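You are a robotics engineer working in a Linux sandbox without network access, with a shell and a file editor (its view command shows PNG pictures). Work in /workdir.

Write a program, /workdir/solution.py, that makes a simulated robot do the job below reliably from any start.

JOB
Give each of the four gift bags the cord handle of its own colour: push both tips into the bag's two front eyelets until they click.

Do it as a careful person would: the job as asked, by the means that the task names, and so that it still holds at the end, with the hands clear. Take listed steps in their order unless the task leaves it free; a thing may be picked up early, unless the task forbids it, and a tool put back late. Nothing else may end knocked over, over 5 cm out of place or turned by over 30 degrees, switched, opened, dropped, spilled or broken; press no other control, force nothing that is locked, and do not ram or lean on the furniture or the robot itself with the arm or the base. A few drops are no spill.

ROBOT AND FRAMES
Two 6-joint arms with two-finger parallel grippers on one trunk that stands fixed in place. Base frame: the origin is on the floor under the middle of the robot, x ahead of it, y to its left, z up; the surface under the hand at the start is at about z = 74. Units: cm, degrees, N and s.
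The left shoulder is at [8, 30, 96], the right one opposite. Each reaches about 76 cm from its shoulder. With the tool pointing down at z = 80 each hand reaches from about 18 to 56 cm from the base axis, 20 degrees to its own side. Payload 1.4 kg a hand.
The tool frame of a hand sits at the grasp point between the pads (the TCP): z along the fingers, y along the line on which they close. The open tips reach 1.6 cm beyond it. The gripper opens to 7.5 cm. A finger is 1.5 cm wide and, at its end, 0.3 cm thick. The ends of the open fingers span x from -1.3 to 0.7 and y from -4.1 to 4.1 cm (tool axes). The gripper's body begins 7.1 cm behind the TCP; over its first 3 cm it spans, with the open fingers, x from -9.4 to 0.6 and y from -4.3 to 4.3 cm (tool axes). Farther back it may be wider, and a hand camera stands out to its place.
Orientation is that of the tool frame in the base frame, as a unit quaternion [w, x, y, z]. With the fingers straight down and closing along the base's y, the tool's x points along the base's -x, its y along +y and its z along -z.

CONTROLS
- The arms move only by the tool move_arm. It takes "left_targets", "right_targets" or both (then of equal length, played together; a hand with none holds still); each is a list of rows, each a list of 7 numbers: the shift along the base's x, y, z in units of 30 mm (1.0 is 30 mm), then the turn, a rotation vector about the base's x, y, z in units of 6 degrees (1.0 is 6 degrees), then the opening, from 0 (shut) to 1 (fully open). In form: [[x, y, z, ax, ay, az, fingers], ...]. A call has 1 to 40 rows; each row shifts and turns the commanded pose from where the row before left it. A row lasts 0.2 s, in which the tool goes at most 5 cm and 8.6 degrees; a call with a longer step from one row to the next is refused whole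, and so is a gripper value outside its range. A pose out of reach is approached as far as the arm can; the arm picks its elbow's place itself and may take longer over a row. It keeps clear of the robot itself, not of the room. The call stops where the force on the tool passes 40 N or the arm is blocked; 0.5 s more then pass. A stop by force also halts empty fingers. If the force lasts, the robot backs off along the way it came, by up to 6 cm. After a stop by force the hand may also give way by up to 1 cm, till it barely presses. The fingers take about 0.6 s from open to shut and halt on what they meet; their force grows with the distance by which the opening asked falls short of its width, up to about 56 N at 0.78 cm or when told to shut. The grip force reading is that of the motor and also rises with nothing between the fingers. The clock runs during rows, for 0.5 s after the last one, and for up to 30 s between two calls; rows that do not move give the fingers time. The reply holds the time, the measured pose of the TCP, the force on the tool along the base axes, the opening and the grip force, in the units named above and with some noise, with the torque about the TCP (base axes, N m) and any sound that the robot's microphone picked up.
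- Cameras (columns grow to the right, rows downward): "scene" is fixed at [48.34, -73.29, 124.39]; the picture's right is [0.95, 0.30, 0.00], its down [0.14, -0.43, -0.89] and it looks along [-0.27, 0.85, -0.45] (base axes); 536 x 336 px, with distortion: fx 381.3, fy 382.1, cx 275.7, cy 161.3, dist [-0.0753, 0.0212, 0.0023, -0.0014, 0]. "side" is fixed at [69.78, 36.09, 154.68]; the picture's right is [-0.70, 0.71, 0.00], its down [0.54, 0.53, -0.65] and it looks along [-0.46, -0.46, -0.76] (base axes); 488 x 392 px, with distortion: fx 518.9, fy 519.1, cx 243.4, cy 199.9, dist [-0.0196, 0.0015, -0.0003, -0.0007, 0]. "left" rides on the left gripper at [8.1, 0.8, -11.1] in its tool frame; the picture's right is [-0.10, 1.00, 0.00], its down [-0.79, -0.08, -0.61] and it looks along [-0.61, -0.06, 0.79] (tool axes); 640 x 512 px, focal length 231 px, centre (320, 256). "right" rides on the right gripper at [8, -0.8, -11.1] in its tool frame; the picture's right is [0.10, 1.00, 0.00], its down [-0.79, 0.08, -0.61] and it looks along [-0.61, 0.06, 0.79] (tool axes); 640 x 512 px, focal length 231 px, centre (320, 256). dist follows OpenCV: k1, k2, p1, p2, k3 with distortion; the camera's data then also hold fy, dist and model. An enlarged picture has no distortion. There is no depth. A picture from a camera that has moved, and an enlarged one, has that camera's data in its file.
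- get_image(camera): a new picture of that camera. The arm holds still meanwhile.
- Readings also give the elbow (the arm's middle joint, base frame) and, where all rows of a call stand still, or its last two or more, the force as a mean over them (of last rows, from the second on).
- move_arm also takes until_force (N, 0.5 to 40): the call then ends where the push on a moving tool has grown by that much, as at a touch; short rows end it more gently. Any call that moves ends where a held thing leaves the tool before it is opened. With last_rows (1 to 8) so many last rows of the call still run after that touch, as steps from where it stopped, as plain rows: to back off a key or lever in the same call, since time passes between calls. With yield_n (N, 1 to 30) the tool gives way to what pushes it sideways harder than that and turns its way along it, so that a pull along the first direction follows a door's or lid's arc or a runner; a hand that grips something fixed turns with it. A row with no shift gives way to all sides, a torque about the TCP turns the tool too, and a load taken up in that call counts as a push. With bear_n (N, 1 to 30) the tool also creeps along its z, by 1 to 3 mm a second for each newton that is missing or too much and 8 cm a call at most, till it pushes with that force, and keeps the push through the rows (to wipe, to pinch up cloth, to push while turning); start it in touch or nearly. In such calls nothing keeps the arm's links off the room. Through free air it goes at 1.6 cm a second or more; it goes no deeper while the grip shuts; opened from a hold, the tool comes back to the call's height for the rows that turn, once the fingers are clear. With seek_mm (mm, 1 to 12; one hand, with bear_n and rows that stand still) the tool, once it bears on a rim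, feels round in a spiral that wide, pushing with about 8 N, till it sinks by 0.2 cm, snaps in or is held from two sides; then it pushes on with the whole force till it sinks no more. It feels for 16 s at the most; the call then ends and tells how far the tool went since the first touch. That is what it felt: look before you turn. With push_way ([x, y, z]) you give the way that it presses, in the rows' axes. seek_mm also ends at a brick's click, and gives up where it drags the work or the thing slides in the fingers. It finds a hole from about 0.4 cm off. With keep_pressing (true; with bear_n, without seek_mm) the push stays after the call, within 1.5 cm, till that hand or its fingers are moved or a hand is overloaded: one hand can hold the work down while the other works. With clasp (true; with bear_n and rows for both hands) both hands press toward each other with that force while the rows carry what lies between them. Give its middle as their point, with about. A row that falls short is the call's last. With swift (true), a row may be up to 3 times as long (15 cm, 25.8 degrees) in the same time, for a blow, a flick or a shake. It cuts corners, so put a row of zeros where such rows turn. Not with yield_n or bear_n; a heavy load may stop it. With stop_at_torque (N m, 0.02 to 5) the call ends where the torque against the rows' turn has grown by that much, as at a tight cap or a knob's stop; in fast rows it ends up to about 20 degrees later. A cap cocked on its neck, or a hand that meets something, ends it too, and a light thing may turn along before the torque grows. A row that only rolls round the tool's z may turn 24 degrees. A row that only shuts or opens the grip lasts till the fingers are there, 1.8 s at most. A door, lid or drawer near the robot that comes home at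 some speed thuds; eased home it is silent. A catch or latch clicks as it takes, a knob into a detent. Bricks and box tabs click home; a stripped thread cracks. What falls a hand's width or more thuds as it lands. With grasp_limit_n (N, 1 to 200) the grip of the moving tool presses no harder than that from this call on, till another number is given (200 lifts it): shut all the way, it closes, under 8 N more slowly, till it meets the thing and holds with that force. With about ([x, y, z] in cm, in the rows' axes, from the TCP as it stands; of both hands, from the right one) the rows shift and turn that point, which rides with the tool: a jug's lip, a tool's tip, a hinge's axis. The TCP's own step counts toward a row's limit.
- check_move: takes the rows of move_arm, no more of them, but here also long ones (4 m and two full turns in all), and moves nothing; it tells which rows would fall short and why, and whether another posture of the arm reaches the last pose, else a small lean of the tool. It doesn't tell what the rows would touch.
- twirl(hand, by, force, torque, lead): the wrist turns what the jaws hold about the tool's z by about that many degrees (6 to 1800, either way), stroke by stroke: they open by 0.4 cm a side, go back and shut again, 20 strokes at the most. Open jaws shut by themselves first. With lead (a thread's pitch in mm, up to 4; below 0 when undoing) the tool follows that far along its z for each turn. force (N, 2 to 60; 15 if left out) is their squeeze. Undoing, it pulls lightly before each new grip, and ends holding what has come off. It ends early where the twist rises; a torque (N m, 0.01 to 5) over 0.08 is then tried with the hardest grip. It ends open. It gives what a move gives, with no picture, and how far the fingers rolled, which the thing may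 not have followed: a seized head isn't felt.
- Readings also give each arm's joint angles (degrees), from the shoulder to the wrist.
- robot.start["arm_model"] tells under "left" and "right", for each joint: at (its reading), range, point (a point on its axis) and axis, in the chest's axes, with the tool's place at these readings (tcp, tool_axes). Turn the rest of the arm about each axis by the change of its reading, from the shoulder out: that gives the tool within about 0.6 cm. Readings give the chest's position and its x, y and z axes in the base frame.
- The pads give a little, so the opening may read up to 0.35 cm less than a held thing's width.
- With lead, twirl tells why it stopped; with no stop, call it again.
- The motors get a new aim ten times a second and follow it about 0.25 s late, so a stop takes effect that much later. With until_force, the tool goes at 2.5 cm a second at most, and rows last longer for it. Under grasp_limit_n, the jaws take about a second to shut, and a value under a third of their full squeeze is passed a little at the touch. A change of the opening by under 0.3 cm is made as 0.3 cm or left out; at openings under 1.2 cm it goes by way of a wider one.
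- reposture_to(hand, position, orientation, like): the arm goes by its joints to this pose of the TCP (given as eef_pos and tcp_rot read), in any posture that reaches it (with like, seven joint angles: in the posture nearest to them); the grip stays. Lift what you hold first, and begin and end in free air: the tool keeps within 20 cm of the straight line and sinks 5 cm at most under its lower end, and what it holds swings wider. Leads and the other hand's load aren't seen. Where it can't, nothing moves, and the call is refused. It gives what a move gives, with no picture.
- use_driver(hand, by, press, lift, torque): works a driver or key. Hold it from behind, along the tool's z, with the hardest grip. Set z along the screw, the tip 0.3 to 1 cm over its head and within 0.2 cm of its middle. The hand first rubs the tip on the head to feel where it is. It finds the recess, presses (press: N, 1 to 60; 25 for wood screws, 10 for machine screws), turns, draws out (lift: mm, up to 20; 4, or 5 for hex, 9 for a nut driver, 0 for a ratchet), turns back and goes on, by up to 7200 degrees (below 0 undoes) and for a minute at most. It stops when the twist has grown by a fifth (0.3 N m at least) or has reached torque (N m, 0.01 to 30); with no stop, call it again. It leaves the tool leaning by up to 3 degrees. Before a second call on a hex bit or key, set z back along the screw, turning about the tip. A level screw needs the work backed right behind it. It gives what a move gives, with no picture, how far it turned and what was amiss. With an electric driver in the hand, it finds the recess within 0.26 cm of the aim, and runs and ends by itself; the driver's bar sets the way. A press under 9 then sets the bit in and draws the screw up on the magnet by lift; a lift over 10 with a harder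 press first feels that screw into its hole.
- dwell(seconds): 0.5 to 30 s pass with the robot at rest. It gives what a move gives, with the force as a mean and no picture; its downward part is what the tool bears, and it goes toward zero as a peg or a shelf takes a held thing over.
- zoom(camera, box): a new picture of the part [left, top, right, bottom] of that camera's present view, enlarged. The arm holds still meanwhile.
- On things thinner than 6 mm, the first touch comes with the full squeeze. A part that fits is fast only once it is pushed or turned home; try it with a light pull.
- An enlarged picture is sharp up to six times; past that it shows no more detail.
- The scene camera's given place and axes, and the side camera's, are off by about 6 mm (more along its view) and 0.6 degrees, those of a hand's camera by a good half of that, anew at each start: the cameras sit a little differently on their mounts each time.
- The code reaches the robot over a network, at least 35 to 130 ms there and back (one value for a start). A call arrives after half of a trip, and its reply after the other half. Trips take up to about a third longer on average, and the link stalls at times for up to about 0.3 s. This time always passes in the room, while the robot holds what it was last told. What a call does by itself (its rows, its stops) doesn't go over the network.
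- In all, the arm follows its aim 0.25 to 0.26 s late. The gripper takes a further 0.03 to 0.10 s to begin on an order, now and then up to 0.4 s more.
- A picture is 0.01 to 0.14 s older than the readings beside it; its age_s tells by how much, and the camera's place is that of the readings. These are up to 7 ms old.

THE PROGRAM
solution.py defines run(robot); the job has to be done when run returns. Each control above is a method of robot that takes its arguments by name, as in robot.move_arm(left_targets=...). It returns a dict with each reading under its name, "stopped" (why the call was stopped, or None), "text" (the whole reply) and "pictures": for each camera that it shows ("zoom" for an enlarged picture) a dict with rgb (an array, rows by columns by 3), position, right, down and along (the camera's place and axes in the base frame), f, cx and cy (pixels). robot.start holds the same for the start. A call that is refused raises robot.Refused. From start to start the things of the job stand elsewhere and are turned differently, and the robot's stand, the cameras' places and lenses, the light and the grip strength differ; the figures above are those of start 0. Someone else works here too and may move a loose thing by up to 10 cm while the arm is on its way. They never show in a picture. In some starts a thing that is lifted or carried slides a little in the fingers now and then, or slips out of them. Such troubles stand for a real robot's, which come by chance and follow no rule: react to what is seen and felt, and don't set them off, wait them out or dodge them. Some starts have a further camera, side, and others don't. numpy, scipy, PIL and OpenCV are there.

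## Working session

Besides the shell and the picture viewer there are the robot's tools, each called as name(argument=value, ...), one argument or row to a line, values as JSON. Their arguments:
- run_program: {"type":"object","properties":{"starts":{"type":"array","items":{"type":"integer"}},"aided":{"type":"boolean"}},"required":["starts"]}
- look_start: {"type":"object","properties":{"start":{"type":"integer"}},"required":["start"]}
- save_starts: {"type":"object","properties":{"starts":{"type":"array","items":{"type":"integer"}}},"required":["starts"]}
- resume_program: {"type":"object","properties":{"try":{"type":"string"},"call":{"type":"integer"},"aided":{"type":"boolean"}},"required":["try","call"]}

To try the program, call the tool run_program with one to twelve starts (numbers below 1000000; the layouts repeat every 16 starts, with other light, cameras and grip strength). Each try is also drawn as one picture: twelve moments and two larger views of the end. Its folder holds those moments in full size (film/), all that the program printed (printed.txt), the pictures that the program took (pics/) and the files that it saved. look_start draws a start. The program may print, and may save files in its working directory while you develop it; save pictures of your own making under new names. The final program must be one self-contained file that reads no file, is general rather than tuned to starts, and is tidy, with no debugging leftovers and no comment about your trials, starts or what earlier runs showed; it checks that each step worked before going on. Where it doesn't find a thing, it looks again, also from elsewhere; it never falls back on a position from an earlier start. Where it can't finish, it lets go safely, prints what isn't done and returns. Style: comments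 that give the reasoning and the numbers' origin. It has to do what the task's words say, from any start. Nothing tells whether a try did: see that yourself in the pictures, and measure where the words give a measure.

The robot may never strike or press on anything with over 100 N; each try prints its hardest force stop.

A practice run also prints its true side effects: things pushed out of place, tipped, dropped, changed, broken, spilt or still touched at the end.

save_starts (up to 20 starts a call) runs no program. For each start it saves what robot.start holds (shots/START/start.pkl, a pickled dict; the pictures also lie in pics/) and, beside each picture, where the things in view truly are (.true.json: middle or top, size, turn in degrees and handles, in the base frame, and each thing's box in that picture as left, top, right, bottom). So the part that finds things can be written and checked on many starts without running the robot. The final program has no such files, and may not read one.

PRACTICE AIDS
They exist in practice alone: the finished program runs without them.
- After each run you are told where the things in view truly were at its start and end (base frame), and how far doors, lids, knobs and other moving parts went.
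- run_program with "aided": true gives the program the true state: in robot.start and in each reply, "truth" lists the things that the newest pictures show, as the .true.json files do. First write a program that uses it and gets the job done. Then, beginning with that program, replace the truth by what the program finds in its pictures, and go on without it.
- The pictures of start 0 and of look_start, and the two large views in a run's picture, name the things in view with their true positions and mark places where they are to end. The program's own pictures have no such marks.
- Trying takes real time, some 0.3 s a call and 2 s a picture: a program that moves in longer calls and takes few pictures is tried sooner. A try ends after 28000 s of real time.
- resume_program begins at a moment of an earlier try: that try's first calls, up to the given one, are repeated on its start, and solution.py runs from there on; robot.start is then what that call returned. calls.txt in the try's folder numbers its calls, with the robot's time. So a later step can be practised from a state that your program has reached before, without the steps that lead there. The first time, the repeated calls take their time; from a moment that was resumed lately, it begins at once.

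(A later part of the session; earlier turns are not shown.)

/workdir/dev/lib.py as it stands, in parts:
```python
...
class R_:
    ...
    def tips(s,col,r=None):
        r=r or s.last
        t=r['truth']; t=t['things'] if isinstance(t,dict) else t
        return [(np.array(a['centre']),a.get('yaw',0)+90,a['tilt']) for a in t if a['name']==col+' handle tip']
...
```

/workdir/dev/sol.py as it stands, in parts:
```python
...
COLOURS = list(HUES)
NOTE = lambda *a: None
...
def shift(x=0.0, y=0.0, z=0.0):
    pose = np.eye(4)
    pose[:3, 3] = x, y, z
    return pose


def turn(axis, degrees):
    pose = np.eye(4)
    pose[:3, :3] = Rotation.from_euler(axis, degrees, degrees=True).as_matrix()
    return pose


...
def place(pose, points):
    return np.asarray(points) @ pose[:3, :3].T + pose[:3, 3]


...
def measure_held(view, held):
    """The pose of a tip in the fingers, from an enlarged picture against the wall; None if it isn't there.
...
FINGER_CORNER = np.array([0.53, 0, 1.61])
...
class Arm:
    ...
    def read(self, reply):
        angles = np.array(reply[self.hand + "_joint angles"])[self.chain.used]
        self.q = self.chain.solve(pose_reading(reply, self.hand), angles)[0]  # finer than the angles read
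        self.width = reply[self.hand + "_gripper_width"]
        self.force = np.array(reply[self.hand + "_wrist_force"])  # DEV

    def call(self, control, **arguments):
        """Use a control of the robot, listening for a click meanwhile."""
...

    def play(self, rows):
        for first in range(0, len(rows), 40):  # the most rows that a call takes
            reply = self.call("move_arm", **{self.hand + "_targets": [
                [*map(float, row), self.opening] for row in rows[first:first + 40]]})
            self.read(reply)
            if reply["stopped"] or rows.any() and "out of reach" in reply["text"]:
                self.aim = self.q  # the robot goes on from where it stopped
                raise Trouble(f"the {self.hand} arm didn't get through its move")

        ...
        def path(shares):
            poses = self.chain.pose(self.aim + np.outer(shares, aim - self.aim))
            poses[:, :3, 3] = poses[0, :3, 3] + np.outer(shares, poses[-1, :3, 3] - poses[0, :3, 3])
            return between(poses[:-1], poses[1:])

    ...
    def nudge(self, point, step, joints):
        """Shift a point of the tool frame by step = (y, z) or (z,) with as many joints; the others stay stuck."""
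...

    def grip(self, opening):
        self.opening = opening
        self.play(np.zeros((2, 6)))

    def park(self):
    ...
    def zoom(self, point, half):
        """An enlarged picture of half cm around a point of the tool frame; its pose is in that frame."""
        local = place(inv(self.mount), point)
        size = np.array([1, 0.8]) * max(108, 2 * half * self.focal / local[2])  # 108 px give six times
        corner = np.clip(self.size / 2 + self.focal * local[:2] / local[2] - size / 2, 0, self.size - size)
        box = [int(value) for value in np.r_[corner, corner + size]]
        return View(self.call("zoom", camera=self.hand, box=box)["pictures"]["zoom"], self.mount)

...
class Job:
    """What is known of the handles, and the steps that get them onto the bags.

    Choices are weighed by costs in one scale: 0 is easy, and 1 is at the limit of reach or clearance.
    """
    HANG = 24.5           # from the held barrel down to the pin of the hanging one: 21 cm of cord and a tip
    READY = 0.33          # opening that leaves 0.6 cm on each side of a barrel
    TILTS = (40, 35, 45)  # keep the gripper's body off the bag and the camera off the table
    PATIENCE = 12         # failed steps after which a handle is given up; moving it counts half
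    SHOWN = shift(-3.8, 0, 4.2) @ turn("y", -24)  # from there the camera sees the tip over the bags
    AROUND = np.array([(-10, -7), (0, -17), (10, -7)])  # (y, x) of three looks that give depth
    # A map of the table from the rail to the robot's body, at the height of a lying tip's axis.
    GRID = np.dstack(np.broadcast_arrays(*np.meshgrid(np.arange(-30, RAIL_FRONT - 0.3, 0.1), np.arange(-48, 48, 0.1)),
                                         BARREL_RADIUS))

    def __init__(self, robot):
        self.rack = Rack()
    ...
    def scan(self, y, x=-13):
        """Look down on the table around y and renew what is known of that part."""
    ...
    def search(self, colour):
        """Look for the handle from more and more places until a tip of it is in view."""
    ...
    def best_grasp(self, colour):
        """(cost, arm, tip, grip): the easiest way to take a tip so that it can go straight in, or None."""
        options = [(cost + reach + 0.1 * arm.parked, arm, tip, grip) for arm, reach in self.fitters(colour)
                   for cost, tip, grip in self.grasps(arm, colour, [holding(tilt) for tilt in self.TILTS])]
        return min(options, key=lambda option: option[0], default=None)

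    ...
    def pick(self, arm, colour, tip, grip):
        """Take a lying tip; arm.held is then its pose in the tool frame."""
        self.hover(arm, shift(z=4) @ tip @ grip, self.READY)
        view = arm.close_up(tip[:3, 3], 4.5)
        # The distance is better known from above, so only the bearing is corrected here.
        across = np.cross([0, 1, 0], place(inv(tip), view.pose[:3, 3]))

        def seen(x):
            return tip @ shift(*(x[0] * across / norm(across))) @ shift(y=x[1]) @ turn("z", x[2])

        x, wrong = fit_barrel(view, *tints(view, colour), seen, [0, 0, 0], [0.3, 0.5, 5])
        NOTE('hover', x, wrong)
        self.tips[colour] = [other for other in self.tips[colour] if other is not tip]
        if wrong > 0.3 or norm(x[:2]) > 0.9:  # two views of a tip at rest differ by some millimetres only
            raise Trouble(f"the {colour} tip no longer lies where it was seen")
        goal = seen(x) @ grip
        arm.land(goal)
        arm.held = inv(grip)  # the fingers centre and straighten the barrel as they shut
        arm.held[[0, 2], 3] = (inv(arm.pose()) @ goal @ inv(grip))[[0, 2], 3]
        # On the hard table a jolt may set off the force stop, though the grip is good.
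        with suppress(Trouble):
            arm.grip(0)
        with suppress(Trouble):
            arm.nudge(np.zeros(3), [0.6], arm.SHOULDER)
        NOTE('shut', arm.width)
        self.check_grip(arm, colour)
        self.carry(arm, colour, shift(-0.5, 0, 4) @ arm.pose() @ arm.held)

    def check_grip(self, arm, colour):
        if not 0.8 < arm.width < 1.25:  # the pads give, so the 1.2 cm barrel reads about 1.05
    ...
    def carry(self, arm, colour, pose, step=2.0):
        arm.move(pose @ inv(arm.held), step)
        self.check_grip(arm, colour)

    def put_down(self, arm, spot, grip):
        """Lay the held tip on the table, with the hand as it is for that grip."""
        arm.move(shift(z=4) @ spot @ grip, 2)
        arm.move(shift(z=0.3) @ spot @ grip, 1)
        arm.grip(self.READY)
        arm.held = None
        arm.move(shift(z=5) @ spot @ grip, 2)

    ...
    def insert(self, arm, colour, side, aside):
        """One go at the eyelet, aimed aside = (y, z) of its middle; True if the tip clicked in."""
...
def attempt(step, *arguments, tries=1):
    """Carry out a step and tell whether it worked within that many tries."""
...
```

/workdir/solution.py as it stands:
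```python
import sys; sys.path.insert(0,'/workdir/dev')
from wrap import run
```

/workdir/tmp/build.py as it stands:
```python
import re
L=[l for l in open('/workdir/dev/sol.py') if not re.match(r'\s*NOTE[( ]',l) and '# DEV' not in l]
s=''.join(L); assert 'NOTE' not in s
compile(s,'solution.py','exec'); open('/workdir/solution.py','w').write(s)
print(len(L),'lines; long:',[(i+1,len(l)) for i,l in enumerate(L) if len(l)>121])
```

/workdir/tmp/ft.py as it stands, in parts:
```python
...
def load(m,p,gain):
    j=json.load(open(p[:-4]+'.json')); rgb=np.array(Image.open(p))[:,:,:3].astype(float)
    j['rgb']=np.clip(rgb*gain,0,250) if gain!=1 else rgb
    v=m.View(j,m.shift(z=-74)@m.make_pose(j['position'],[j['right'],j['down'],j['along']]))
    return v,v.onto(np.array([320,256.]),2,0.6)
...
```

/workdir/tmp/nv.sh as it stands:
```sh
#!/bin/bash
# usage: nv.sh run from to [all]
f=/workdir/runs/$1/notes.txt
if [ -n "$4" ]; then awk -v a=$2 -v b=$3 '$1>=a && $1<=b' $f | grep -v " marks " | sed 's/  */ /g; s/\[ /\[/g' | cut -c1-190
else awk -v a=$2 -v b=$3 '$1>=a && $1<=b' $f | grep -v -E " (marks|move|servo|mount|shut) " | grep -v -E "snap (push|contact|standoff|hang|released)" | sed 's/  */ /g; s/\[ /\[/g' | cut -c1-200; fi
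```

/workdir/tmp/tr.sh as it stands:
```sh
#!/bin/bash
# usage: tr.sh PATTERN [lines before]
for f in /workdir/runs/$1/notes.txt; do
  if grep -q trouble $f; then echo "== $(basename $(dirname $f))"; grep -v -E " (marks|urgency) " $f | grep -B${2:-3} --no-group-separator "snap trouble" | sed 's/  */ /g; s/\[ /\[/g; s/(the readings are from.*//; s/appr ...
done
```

run_program(
  starts=[777708,640006,6003],
  aided=true,
)

```text
start 777708: the program ran to its end; ended at 493 s after 337 calls; force stops 0; side effects: none; picture: runs/035_start777708/film.png
truly, at the start (base frame, cm): red cord handle middle [32.3, 3.4, 74.3]; red handle tip middle [39.2, 3.2, 74.6], turned -112.0 degrees; red handle tip middle [37.3, -1.4, 74.6], turned -112.0 degrees; yellow cord handle middle [34.7, 25.6, 74.3]; yellow handle tip middle [39.0, 31.0, 74.6], turned -60.0 degrees; yellow handle tip middle [41.5, 26.7, 74.6], turned -60.0 degrees; blue cord handle middle [27.6, -10.2, 74.3]; blue handle tip middle [33.5, -6.6, 74.6], turned -80.0 degrees; blue handle tip middle [34.4, -11.5, 74.6], turned -80.0 degrees; green cord handle middle [28.5, 13.1, 74.3]; green handle tip middle [33.4, 17.9, 74.6], turned -67.0 degrees; green handle tip middle [35.4, 13.3, 74.6], turned -67.0 degrees; feed plate middle [47.5, 46.5, 75.3], turned 0.0 degrees; bridge middle [39.5, 54.2, 74.6], turned -90.0 degrees
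truly, at the end (base frame, cm): red cord handle middle [43.0, 30.2, 81.2]; red handle tip middle [46.3, 32.4, 85.3], turned -90.0 degrees; red handle tip middle [46.3, 27.4, 85.3], turned 120.0 degrees; yellow cord handle middle [42.9, 17.1, 81.2]; yellow handle tip middle [46.3, 14.8, 85.3], turned -90.0 degrees; yellow handle tip middle [46.3, 19.8, 85.2], turned 89.0 degrees; blue cord handle middle [42.9, 4.8, 81.2]; blue handle tip middle [46.3, 2.2, 85.3], turned 90.0 degrees; blue handle tip middle [46.3, 7.2, 85.3], turned -90.0 degrees; green cord handle middle [43.0, -8.1, 81.1]; green handle tip middle [46.3, -5.4, 85.3], turned 94.0 degrees; green handle tip middle [46.3, -10.4, 85.3], turned -90.0 degrees; bridge middle [39.5, 54.2, 74.6], turned -90.0 degrees; feed plate middle [47.5, 46.5, 75.3], turned 0.0 degrees; bridge middle [39.5, 59.8, 74.6], turned -90.0 degrees; side cheek middle [55.0, 55.0, 78.1], turned -90.0 degrees
Setback: the left arm didn't get through its move.
All four handles are fitted.
done {'red': [1, 0], 'yellow': [0, 1], 'green': [0, 1], 'blue': [1, 0]} clock 493.0

start 640006: the program ran to its end; ended at 512 s after 337 calls; force stops 1, the hardest at 40 N; side effects: none; picture: runs/035_start640006/film.png
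truly, at the start (base frame, cm): red cord handle middle [31.4, 2.2, 74.3]; red handle tip middle [38.0, 4.1, 74.6], turned -95.0 degrees; red handle tip middle [37.6, -0.9, 74.6], turned -95.0 degrees; yellow cord handle middle [24.9, 23.2, 73.6]; yellow handle tip middle [30.6, 26.6, 74.6], turned -82.0 degrees; yellow handle tip middle [31.3, 21.7, 74.6], turned -82.0 degrees; blue cord handle middle [27.9, -16.3, 74.3]; blue handle tip middle [33.1, -11.8, 74.6], turned -71.0 degrees; blue handle tip middle [34.8, -16.5, 74.6], turned -71.0 degrees; green cord handle middle [36.0, 13.8, 74.3]; green handle tip middle [42.9, 13.5, 74.6], turned -114.0 degrees; green handle tip middle [40.9, 8.9, 74.6], turned -114.0 degrees; feed plate middle [47.5, 41.5, 75.3], turned 0.0 degrees; bridge middle [39.5, 49.2, 74.6], turned -90.0 degrees
truly, at the end (base frame, cm): red cord handle middle [43.1, 25.1, 81.0]; red handle tip middle [46.3, 27.4, 85.2], turned -91.0 degrees; red handle tip middle [46.3, 22.4, 85.3], turned -61.0 degrees; yellow cord handle middle [42.9, 12.5, 81.2]; yellow handle tip middle [46.3, 9.8, 85.3], turned 90.0 degrees; yellow handle tip middle [46.2, 14.8, 85.3], turned -90.0 degrees; blue cord handle middle [43.0, -0.6, 81.2]; blue handle tip middle [46.3, 2.2, 85.3], turned 86.0 degrees; blue handle tip middle [46.3, -2.8, 85.3], turned -90.0 degrees; green cord handle middle [43.0, -13.2, 81.2]; green handle tip middle [46.3, -10.4, 85.3], turned -123.0 degrees; green handle tip middle [46.3, -15.4, 85.3], turned -90.0 degrees; bridge middle [39.5, 49.2, 74.6], turned -90.0 degrees; feed plate middle [47.5, 41.5, 75.3], turned 0.0 degrees; bridge middle [39.5, 54.8, 74.6], turned -90.0 degrees; bearing block middle [37.3, 61.8, 75.3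], turned -90.0 degrees
All four handles are fitted.
done {'red': [1, 0], 'yellow': [1, 0], 'green': [0, 1], 'blue': [0, 1]} clock 511.8

start 6003: the program ran to its end; ended at 462 s after 305 calls; force stops 1, the hardest at 40 N; side effects: none; picture: runs/035_start6003/film.png
truly, at the start (base frame, cm): red cord handle middle [36.6, -6.1, 74.3]; red handle tip middle [43.5, -7.0, 74.6], turned -118.0 degrees; red handle tip middle [41.1, -11.4, 74.6], turned -118.0 degrees; yellow cord handle middle [31.1, 19.0, 74.1]; yellow handle tip middle [37.5, 21.6, 74.6], turned -90.0 degrees; yellow handle tip middle [37.5, 16.6, 74.6], turned -90.0 degrees; blue cord handle middle [34.0, -17.3, 74.3]; blue handle tip middle [40.5, -15.0, 74.6], turned -91.0 degrees; blue handle tip middle [40.4, -20.0, 74.6], turned -91.0 degrees; green cord handle middle [38.9, 4.3, 74.3]; green handle tip middle [44.2, 8.7, 74.6], turned -72.0 degrees; green handle tip middle [45.8, 3.9, 74.6], turned -72.0 degrees; feed plate middle [52.5, 36.5, 75.3], turned 0.0 degrees; bridge middle [44.5, 44.2, 74.6], turned -90.0 degrees
truly, at the end (base frame, cm): red cord handle middle [47.9, 20.0, 81.3]; red handle tip middle [51.3, 17.4, 85.3], turned 90.0 degrees; red handle tip middle [51.3, 22.4, 85.3], turned -90.0 degrees; yellow cord handle middle [47.9, 7.5, 81.3]; yellow handle tip middle [51.3, 4.8, 85.3], turned 90.0 degrees; yellow handle tip middle [51.3, 9.8, 85.3], turned -90.0 degrees; blue cord handle middle [48.0, -5.6, 81.2]; blue handle tip middle [51.3, -2.8, 85.3], turned 89.0 degrees; blue handle tip middle [51.3, -7.8, 85.3], turned -90.0 degrees; green cord handle middle [47.9, -17.8, 81.2]; green handle tip middle [51.3, -20.4, 85.3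], turned 90.0 degrees; green handle tip middle [51.3, -15.4, 85.3], turned -90.0 degrees; bridge middle [44.5, 44.2, 74.6], turned -90.0 degrees; bridge middle [44.5, 49.8, 74.6], turned -90.0 degrees; bearing block middle [42.3, 56.8, 75.3], turned -90.0 degrees; feed plate middle [52.5, 36.5, 75.3], turned 0.0 degrees
All four handles are fitted.
done {'red': [1, 0], 'yellow': [1, 0], 'green': [1, 0], 'blue': [0, 1]} clock 461.6
```

```bash
cd /workdir && python3 tmp/build.py && tmp/tr.sh '035_*' 8 230; grep -n -i "stop" runs/035_*/notes.txt | cut -c1-330; cat dev/wrap.py | head -80
```

```text
1191 lines; long: []
== 035_start777708
237 snap relaxed [0.79 -0.31 -0.04] True | [-0.7 -16.4 11.3] 184 90 | [-0.7 -21.4 11.3] 0 91
239 move left [-6.25 -16.65 16.29] [0.01 0.14 0.01 0.19 0.17 0. ] [-0.13 -0.06 -0.01 0.25 -0.08 -0.12] [1. -1. 1. 1. 1. 1.] [2.8 -3.5 0.4]
240 snap released | [-0.7 -16.4 11.3] 184 90 | [-0.7 -21.4 11.3] 0 91
240 grasp blue left 1.39 [-13.05 -22.56] 10.16
240 landing 0.0 [-10. -10.3] 1
241 move left [-13.95 -22.72 5.54] [-0.01 -0.02 0.13 -0.09 -0.24 0.32] [0.09 -0.11 -0.06 0.23 0.24 0.44] [1. 1. -1. 1. 1. 1.] [-1.9 4.8 1.5]
243 hover [-0.03 0.03 0.3 ] 0.01
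244 >> ["left hand out of reach, : row 3 (row 3: the arm would meet the robot's body; short by 0.5 cm and 0.0 degrees)"] None
245 snap trouble the left arm didn't get through its move | [-13.5 -17.6 0.6] 10 90 | [-12.6 -22.5 0.6] 10 90
runs/035_start6003/notes.txt:102:77 >> ['stopped in row 2 (right hand): the force on the tool passed its limit at 40 N (the readings are from after the stop); the commanded pose is now the measured one'] stopped in row 2 (right hand): the force on the tool passed its limit at 40 N (the readings are from after the stop); the comm
runs/035_start640006/notes.txt:257:185 >> ['stopped in row 2 (right hand): the force on the tool passed its limit at 40 N (the readings are from after the stop); the commanded pose is now the measured one'] stopped in row 2 (right hand): the force on the tool passed its limit at 40 N (the readings are from after the stop); the c
"""dev wrapper: logs calls and notes, adds truth snapshots when aided"""
import sys,pickle,traceback,importlib
import numpy as np
sys.path.insert(0,'/workdir/dev')
np.set_printoptions(precision=2,suppress=True,linewidth=250)
import sol
PRE=False
VIEWS=False
DROP=0.0
DROP2=False
try: exec(open('/workdir/dev/opts.py').read())
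except FileNotFoundError: pass
class Spy:
    def __init__(s,robot): s.r=robot; s.start=robot.start; s.Refused=robot.Refused; s.n=0; s.log=[]; s.f=open('notes.txt','w'); s.aided='truth' in robot.start; s.clock=0; s.inhand=[]; s.views=[]
    def __getattr__(s,name):
        def call(**k):
            r=getattr(s.r,name)(**k); s.n+=1; s.clock=r.get('clock',s.clock)
            extra=[l for l in r['text'].split('\n') if not l.startswith(('left_','right_','left joints','right joints','chest','clock','taken')) and 'times; it has' not in l and 'so far' not in l]
            if extra or r['stopped']: s.note('>>',extra,r['stopped'])
            s.last=r
            s.log.append((name,k,{a:b for a,b in r.items() if a!='pictures'}))
            return r
        return call
    def truth(s,r):
        t=r['truth']; t=t['things'] if isinstance(t,dict) else t
        return [(a['name'].split()[0],np.array(a['centre']),a.get('yaw',0)+90,a['tilt']) for a in t if a['name'].endswith('handle tip')]
    def note(s,*a):
        if a[0]=='scan': a=a[:3]+(' '.join(c[0]+':'+','.join('(%.1f %.1f %.0f)'%tuple(t) for t in T) for c,T in a[3].items()),)
        if a[0]=='view':
            v=a[2]; s.views.append(dict(kind=a[1],rgb=v.rgb.astype(np.uint8),f=v.f,centre=v.centre,pose=v.pose.copy(),n=s.n,extra=a[3:])); return
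        if a[0]=='inhand':
            _,view,held,colour,arm=a
            s.inhand.append(dict(rgb=view.rgb.astype(np.uint8),f=view.f,centre=view.centre,pose=view.pose.copy(),held=held.copy(),colour=colour,hand=arm.hand,n=s.n,width=arm.width,tool=arm.pose()))
            pickle.dump(s.inhand,open('inhand.pkl','wb')); return
        if a[0]=='snap' and s.aided:
            if a[1] in ('laid','released','trouble','DROP'): s.get_image(camera='scene')
            c=s.job.colour
            a=a+tuple(f'| {p-s.org} {y:.0f} {t:.0f}' for n,p,y,t in s.truth(s.last) if n==c)
        print(s.n,*[round(float(x),2) if isinstance(x,float) else x for x in a],file=s.f,flush=True)
def run(robot,body=None):
    spy=Spy(robot); sol.NOTE=spy.note
    if spy.aided:
        LAY=pickle.load(open('/workdir/tmp/lay.pkl','rb')); T=spy.truth(robot.start)
        n=min(LAY,key=lambda n:sum(min(np.hypot(y-p[1],x-p[0]) for y,x,_ in LAY[n][2][c]) for c,p,_,_ in T))
        spy.org=np.array([LAY[n][0],LAY[n][1],74])
    init=sol.Job.__init__; step=sol.Job.advance
    def i2(j,r): init(j,r); spy.job=j; j.colour=None
    def s2(j,c):
        if PRE and j.colour is None:
            j.colour=c
            for k in sol.COLOURS: j.review(k)
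        j.colour=c; return step(j,c)
    carry=sol.Job.carry; rng=np.random.default_rng(int(abs(robot.start['left_eef_pos'][0])*100)); dropped=set()
    def c2(j,arm,colour,pose,step=2.0):
        key=(colour,len(j.done[colour]))
        if (key not in dropped or DROP2 and (key+(2,)) not in dropped) and (DROP and pose[2,3]>5 and rng.random()<(DROP*2 if key[1] else DROP) or DROP2 and key[1] and pose[2,3]>10 and rng.random()<0.4):
            dropped.add(key+(2,) if key in dropped else key); goal=pose@np.linalg.inv(arm.held); u=rng.uniform(0.8 if DROP2 else 0.3,1)
            goal[:3,3]=arm.pose()[:3,3]*(1-u)+goal[:3,3]*u
            try: arm.move(goal,step)
            except sol.Trouble: pass
            arm.grip(0.3); arm.grip(0); spy.note('snap','DROP',colour,arm.pose()[:3,3])
        return carry(j,arm,colour,pose,step)
    sol.Job.carry=c2
    sol.Job.__init__=i2; sol.Job.advance=s2
    try: (body or sol.run)(spy)
    except Exception as e: spy.note('EXC',traceback.format_exc()[-700:]); print('EXC',repr(e))
    finally: sol.Job.carry=carry; sol.Job.__init__=init; sol.Job.advance=step
    print('done',spy.job.done,'clock',spy.clock)
    if VIEWS: pickle.dump(spy.views,open('views.pkl','wb'))
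    pickle.dump(spy.log,open('log.pkl','wb'))
```

```bash
cd /workdir && tmp/nv.sh 035_start6003 70 80 all; echo; tmp/nv.sh 035_start640006 178 188 all; echo; tmp/nv.sh 035_start777708 240 262 all | grep -v " move " ; cat tmp/pu.py | head -40
```

```text
70 cand blue [-12.04 -21. -1.07] 0.01 1.0
70 scan -23.91 True r:(-11.2 -12.2 -28),(-8.9 -7.8 -28) y:(-14.9 15.5 1),(-15.0 20.5 1) g:(-9.1 -23.7 3) b:(-11.9 -16.0 -1),(-12.0 -21.0 -1)
70 urgency red 0.16 0
70 urgency yellow 0.0 0
70 urgency green 0.0 0
70 urgency blue 0.24 1
70 grasp green right 0.0 [-9.05 -23.7 ] 2.74
71 move right [-10.11 -23.75 5.49] [0.14 0.05 0.18 0.08 -0.32 -0.27] [0.08 -0.19 -0.14 0.03 0.22 0.28] [1. 1. 1. -1. 1. -1.] [-0.4 -0.3 2.8]
73 hover [-0.06 0.14 0.46] 0.01
74 move right [-9.8 -23.54 3.04] [0.15 0.16 0.2 0.14 -0.36 0.24] [0.14 -0.25 -0.11 -0.03 -0.1 -0.04] [1. 1. 1. -1. 1. 1.] [1.2 -0.3 1.3]
75 move right [-9.8 -23.54 2.04] [-0.15 -0.04 -0.05 -0.14 0.51 0.01] [0. -0.12 -0.11 0.75 0.01 -0.01] [1. 1. 0.56 -1. -0.85 -0.31] [0.5 1.3 1.4]
76 land [-0.26 -0.11 -0.18 -0.34 0.74 -0.1 ] [-1. -0.7 4.1]
77 >> ['stopped in row 2 (right hand): the force on the tool passed its limit at 40 N (the readings are from after the stop); the commanded pose is now the measured one'] stopped in row 2 (r
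78 shut 1.06
79 move right [-9.95 -23.54 6.26] [-0.03 -0.06 -0.1 0.01 -0.26 0. ] [-0.08 0.13 0.42 -0.82 -0.01 -0.1 ] [1. -1. -1. 1. 1. 1.] [-0.7 -1.2 -2.3]
80 move right [-7.21 -21.4 16.17] [0.07 -0.12 -0.07 0.29 -0.03 0.21] [-0.48 0.12 0.18 -0.46 -0.73 -0.1 ] [1. -1. 1. -1. 1. 1.] [2.4 0.6 -0.3]

178 move right [-17.1 -23.04 15.8 ] [-0.17 -0.02 -0.66 -0.81 1.36 0.13] [0.11 1.57 -0.02 0.04 -0.08 0.04] [1. -1. 1. -1. 1. 1.] [0.4 0.3 1. ]
179 move right [-13.66 -23.04 5.49] [0.28 0.14 0.33 0.31 -0.16 -0.03] [-0.16 -0.46 -0.65 0.82 -0.24 0.02] [-1. 1. 1. -1. -1. -1.] [-0.2 0.2 1.6]
181 hover [-0.08 -0. 0.35] 0.01
182 move right [-13.33 -22.86 3.01] [0.11 0.09 0.17 0.22 -0.11 0.29] [-0.14 -0.37 -0.17 0.32 -0.39 -0.24] [-1. 1. 1. -1. -1. -1.] [-0.2 1.3 3. ]
183 move right [-13.33 -22.86 2.01] [0.08 -0. -0.02 0.16 0.04 -0.34] [-0.09 0.15 -0.14 -0.02 0.04 0.3 ] [-1. 1. 0.79 -1. -1. -1. ] [-0.7 0.7 2.3]
184 land [-0.1 -0.07 -0.2 -0.57 0.7 -0.42] [-1.8 -0.7 4.8]
185 >> ['stopped in row 2 (right hand): the force on the tool passed its limit at 40 N (the readings are from after the stop); the commanded pose is now the measured one'] stopped in row 2 (
186 shut 1.04
187 move right [-13.47 -22.73 6.43] [0.08 0.21 -0. 0. 0.01 -0. ] [0.38 0.37 -0.4 0.07 0.25 0.29] [1. -1. -1. 1. 1. 1.] [-0.1 -0.8 -2.3]
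188 move right [-7.92 -22.94 28.6 ] [0.45 0.39 -0.83 -0.76 0.97 0.26] [0.35 2.06 -0.35 -0.52 0.23 -0.07] [-1. -1. -1. 1. 1. 1.] [-3. -1. -2.9]

240 snap released | [-0.7 -16.4 11.3] 184 90 | [-0.7 -21.4 11.3] 0 91
240 urgency blue 1.39 0
240 grasp blue left 1.39 [-13.05 -22.56] 10.16
240 landing 0.0 [-10. -10.3] 1
243 hover [-0.03 0.03 0.3 ] 0.01
244 >> ["left hand out of reach, approached as far as the arm can: row 3 (row 3: the arm would meet the robot's body; short by 0.5 cm and 0.0 degrees)"] None
252 cand blue [-13.16 -22.57 10.41] 0.01 1.0
253 cand blue [-14.06 -17.69 10.48] 0.01 1.0
253 scan -22.37 True r: y: g: b:(-13.2 -22.6 10),(-14.1 -17.7 10)
258 cand blue [-13.98 -17.66 10.29] 0.0 1.0
259 cand blue [-13.12 -22.54 10.42] 0.01 1.0
259 scan -22.53 True r: y: g: b:(-14.0 -17.7 10),(-13.1 -22.5 10)
259 urgency blue 2.18 0
259 grasp blue right 2.18 [-13.12 -22.54] 10.42
259 landing 0.0 [-10. -10.3] 1
262 hover [-0.17 -0.04 -0.08] 0.01
import sys,glob,re
for f in sorted(glob.glob(f'/workdir/runs/{sys.argv[1]}/notes.txt')):
    out=[];n=None
    for l in open(f):
        if ' snap seen ' in l: n=0; done='True' in l.split('|')[0]; F=10
        elif n is not None and ' snap push ' in l and not done:
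            n+=1; F=l.split()[3]; done='True' in l.split('|')[0]
        elif ' snap relaxed' in l and n is not None:
            out.append(f"{n}@{F}{'' if done else 'X'}"); n=None
    print(f.split('/')[-2],' '.join(out))
```

```bash
cd /workdir && cat > tmp/stops.py <<'E'
import glob,re,numpy as np,pickle,sys
np.set_printoptions(precision=2,suppress=True,linewidth=200)
R=[]
for f in sorted(glob.glob('runs/*/notes.txt')):
    run=int(f.split('/')[1][:3])
    if run<int(sys.argv[1]): continue
    L=open(f).read().split('\n')
    try: log=pickle.load(open(f.replace('notes.txt','log.pkl'),'rb'))
    except Exception: continue
    for i,l in enumerate(L):
        w=l.split()
        if len(w)>1 and w[1]=='land':
            n=int(w[0]); v=[float(x) for x in re.findall(r'-?\d+\.\d*',l.split('land')[1])]
            if len(v)<9 or n>=len(log): continue
            name,k,r=log[n]; h='left' if 'left_targets' in k else 'right'
            if name!='move_arm': continue
            p0=log[n-1][2]
            nudged=np.abs(np.array(log[n-1][1][h+'_targets'])[:,:3].sum(0))[2]*3
            R.append([run,bool(r['stopped']),h=='left',*v[:9],nudged,*(np.array(r[h+'_eef_pos'])-p0[h+'_eef_pos']),*r[h+'_wrist_force'],*p0[h+'_eef_pos']])
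R=np.array(R,float); S=R[:,1]>0
print(len(R),S.sum()); print('per run',[(int(r),int((R[:,0]==r).sum()),int(S[R[:,0]==r].sum())) for r in np.unique(R[:,0])])
names='left dx dy dz rx ry rz fx fy fz lastdz mx my mz Fx Fy Fz X Y Z'.split()
for i,nm in enumerate(names): print(nm,np.percentile(R[~S,2+i],[10,50,90]),np.percentile(R[S,2+i],[10,50,90]))
for lo,hi in [(-9,-0.25),(-0.25,-0.18),(-0.18,-0.1),(-0.1,0),(0,9)]:
    m=(R[:,5]>=lo)&(R[:,5]<hi); print('dz',lo,hi,m.sum(),S[m].sum())
for lo,hi in [(-99,2),(2,3),(3,4),(4,5),(5,7),(7,99)]:
    m=(R[:,11]>=lo)&(R[:,11]<hi); print('fz',lo,hi,m.sum(),S[m].sum())
E
python3 tmp/stops.py 18; grep -l grasp_limit dev/*.py tmp/*.py | head
```

```text
353 21
per run [(20, 35, 2), (21, 58, 8), (22, 44, 0), (23, 22, 1), (24, 33, 0), (25, 52, 2), (27, 16, 2), (33, 68, 4), (35, 25, 2)]
left [0. 1. 1.] [0. 0. 1.]
dx [-0.28 -0.13  0.  ] [-0.26 -0.15 -0.03]
dy [-0.16  0.01  0.16] [-0.13 -0.06  0.15]
dz [-0.23 -0.17 -0.09] [-0.25 -0.19 -0.15]
rx [-0.45  0.04  0.52] [-0.57 -0.01  0.35]
ry [0.15 0.44 0.77] [0.44 0.67 0.96]
rz [-0.29 -0.04  0.19] [-0.42 -0.07  0.14]
fx [-3.19 -1.5  -0.21] [-3.1 -1.8 -0.4]
fy [-2.1  0.   1.6] [-1.5  0.1  1.5]
fz [2.1 3.9 6.3] [2.3 4.7 6.9]
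lastdz [0.21 0.56 0.84] [0.23 0.54 0.66]
mx [-0.04  0.02  0.13] [0.05 0.13 0.32]
my [-0.12  0.02  0.17] [-0.14  0.01  0.11]
mz [-0.03 -0.01  0.01] [-0.01  0.06  0.13]
Fx [-2.6 -1.3 -0.1] [-0.8 -0.4  0.5]
Fy [-1.79  0.    1.69] [-0.7  0.   0.5]
Fz [1.41 3.5  6.09] [-0.4  0.5  2.2]
X [35.19 39.84 43.49] [33.53 40.94 43.33]
Y [-18.56   2.15  20.88] [-17.73  -8.39  18.  ]
Z [75.04 75.84 76.49] [75.12 76.06 76.52]
dz -9 -0.25 25 2
dz -0.25 -0.18 105 9
dz -0.18 -0.1 179 9
dz -0.1 0 39 1
dz 0 9 5 0
fz -99 2 32 2
fz 2 3 58 1
fz 3 4 86 3
fz 4 5 84 8
fz 5 7 71 5
fz 7 99 22 2
```

```bash
cd /workdir && python3 - <<'E'
s=open('dev/sol.py').read()
s=s.replace('''    def play(self, rows):
        for first in range(0, len(rows), 40):  # the most rows that a call takes
            reply = self.call("move_arm", **{self.hand + "_targets": [''','''    def play(self, rows, **options):
        for first in range(0, len(rows), 40):  # the most rows that a call takes
            reply = self.call("move_arm", **options, **{self.hand + "_targets": [''')
s=s.replace('''    def grip(self, opening):
        self.opening = opening
        self.play(np.zeros((2, 6)))
''','''    def grip(self, opening, squeeze=200):
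        """Open or shut the fingers, with at most that force; 200 N stand for no limit."""
        self.opening = opening
        self.play(np.zeros((2, 6)), grasp_limit_n=squeeze)
''')
s=s.replace('''        with suppress(Trouble):
            arm.grip(0)
        with suppress(Trouble):
            arm.nudge(np.zeros(3), [0.6], arm.SHOULDER)
        NOTE('shut', arm.width)
''','''        with suppress(Trouble):
            arm.grip(0, self.SQUEEZE)
        NOTE('soft', self.SQUEEZE, arm.width)
        with suppress(Trouble):
            arm.nudge(np.zeros(3), [0.6], arm.SHOULDER)
        if self.SQUEEZE < 200:
            arm.grip(0)
        NOTE('shut', arm.width)
''')
s=s.replace('''    PATIENCE = 12 ''','''    SQUEEZE = 200
    PATIENCE = 12 ''')
open('dev/sol.py','w').write(s)
E
cat > dev/picktest.py <<'E'
import sys; sys.path.insert(0,'/workdir/dev')
import numpy as np, sol, wrap
from sol import *
VARIANTS=[200,15,7]; CYCLES=30
def body(robot):
    job=sol.Job(robot)
    for arm in job.arms: attempt(job.find_rack,arm,tries=3)
    def cycle(colour):
        job.search(colour)
        grasp=job.best_grasp(colour)
        if grasp is None: return
        _,arm,tip,grip=grasp
        job.pick(arm,colour,tip,grip)
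        job.carry(arm,colour,shift(-6,tip[1,3],15.5)@turn('y',-24))
        held=measure_held(arm.zoom(arm.held[:3,3],3.4),arm.held)
        sol.NOTE('seat',job.SQUEEZE,np.array([np.nan]*3) if held is None else np.r_[np.degrees(np.arcsin(held[2,0])),place(inv(held),FINGER_CORNER)[[0,2]]])
        job.put_down(arm,tip,grip)
        job.tips[colour]=[]
        job.scan(tip[1,3])
    for i in range(CYCLES):
        colour=COLOURS[i*4//CYCLES]; job.colour=colour; job.SQUEEZE=VARIANTS[i%len(VARIANTS)]
        if not attempt(cycle,colour): attempt(job.let_go,colour,tries=3)
def run(robot): wrap.run(robot,body)
E
cat > tmp/pt.py <<'E'
import glob,re,sys,numpy as np,collections
np.set_printoptions(precision=2,suppress=True,linewidth=200)
D=collections.defaultdict(lambda:collections.defaultdict(list))
for f in sorted(glob.glob(f'/workdir/runs/{sys.argv[1]}/notes.txt')):
    stop=False
    for l in open(f):
        w=l.split()
        if w[1]=='land': stop=False
        if w[1]=='>>' and 'stopped' in l: stop=True
        if w[1]=='soft': v=w[2]; D[v]['soft'].append(float(w[3]))
        if w[1]=='shut': D[v]['stop'].append(stop); D[v]['w'].append(float(w[2]))
        if w[1]=='seat': D[w[2]]['seat'].append([float(x) for x in l.split('[')[1].strip(']\n').split()])
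for v,d in D.items():
    S=np.array(d['seat']); print(v,'picks',len(d['stop']),'stops',sum(d['stop']),'soft',np.percentile(d['soft'],[0,50,100]),'w',np.percentile(d['w'],[0,5,50,100]),'unmeasured',np.isnan(S[:,0]).sum(),'of',len(S))
    print(np.nanpercentile(S,[0,5,50,95,100],axis=0).T)
E
printf "import sys; sys.path.insert(0,'/workdir/dev')\nfrom picktest import run\n" > solution.py
```

```text
(no output)
```

run_program(
  starts=[6003],
  aided=true,
)

```text
start 6003: the program ran to its end; ended at 1424 s after 844 calls; force stops 0; side effects: none; picture: runs/036_start6003/film.png
truly, at the start (base frame, cm): red cord handle middle [36.6, -6.1, 74.3]; red handle tip middle [43.5, -7.0, 74.6], turned -118.0 degrees; red handle tip middle [41.1, -11.4, 74.6], turned -118.0 degrees; yellow cord handle middle [31.1, 19.0, 74.1]; yellow handle tip middle [37.5, 21.6, 74.6], turned -90.0 degrees; yellow handle tip middle [37.5, 16.6, 74.6], turned -90.0 degrees; blue cord handle middle [34.0, -17.3, 74.3]; blue handle tip middle [40.5, -15.0, 74.6], turned -91.0 degrees; blue handle tip middle [40.4, -20.0, 74.6], turned -91.0 degrees; green cord handle middle [38.9, 4.3, 74.3]; green handle tip middle [44.2, 8.7, 74.6], turned -72.0 degrees; green handle tip middle [45.8, 3.9, 74.6], turned -72.0 degrees; feed plate middle [52.5, 36.5, 75.3], turned 0.0 degrees; bridge middle [44.5, 44.2, 74.6], turned -90.0 degrees
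truly, at the end (base frame, cm): red cord handle middle [37.8, -4.0, 74.3]; red handle tip middle [42.6, -7.2, 74.6], turned -119.0 degrees; red handle tip middle [40.7, -10.5, 74.6], turned -123.0 degrees; yellow cord handle middle [34.6, 15.6, 74.3]; yellow handle tip middle [37.5, 22.0, 74.6], turned -79.0 degrees; yellow handle tip middle [37.3, 17.0, 74.6], turned 93.0 degrees; blue cord handle middle [38.5, -13.9, 74.3]; blue handle tip middle [40.6, -15.3, 74.6], turned -78.0 degrees; blue handle tip middle [41.1, -19.6, 74.6], turned -139.0 degrees; green cord handle middle [40.9, 2.8, 74.3]; green handle tip middle [44.2, 8.7, 74.6], turned -72.0 degrees; green handle tip middle [44.5, 5.8, 74.6], turned -68.0 degrees; bridge middle [44.5, 44.2, 74.6], turned -90.0 degrees; bridge middle [44.5, 49.8, 74.6], turned -90.0 degrees; bearing block middle [42.3, 56.8, 75.3], turned -90.0 degrees; feed plate middle [52.5, 36.5, 75.3], turned 0.0 degrees
done {'red': [], 'yellow': [], 'green': [], 'blue': []} clock 1420.0
```

```bash
cd /workdir && cat solution.py | head -5 && python3 tmp/pt.py '036_*'; tmp/tr.sh '036_*' 3 | head -20; ls runs | tail -4
```

```text
import sys; sys.path.insert(0,'/workdir/dev')
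from picktest import run
200 picks 10 stops 0 soft [1.03 1.06 1.08] w [1.03 1.03 1.06 1.06] unmeasured 0 of 10
[[39.4  39.47 40.17 40.9  41.23]
 [-0.57 -0.5  -0.29  0.03  0.1 ]
 [-0.53 -0.53 -0.51 -0.48 -0.46]]
15 picks 10 stops 0 soft [1.08 1.08 1.1 ] w [1.03 1.04 1.06 1.08] unmeasured 0 of 10
[[39.85 39.88 40.17 45.4  49.28]
 [-0.34 -0.34 -0.16  0.03  0.08]
 [-0.84 -0.7  -0.51 -0.5  -0.5 ]]
7 picks 10 stops 0 soft [1.08 1.13 1.13] w [1.01 1.02 1.06 1.06] unmeasured 0 of 10
[[39.54 39.66 40.22 40.66 40.8 ]
 [-0.46 -0.4  -0.18 -0.06  0.01]
 [-0.53 -0.53 -0.52 -0.5  -0.5 ]]
035_start6003
035_start640006
035_start777708
036_start6003
```

```bash
cd /workdir && sed -i 's/VARIANTS=\[200,15,7\]; CYCLES=30/VARIANTS=[200,7]; CYCLES=36/' dev/picktest.py && grep -n VARIANTS dev/picktest.py
```

```text
4:VARIANTS=[200,7]; CYCLES=36
21:        colour=COLOURS[i*4//CYCLES]; job.colour=colour; job.SQUEEZE=VARIANTS[i%len(VARIANTS)]
```

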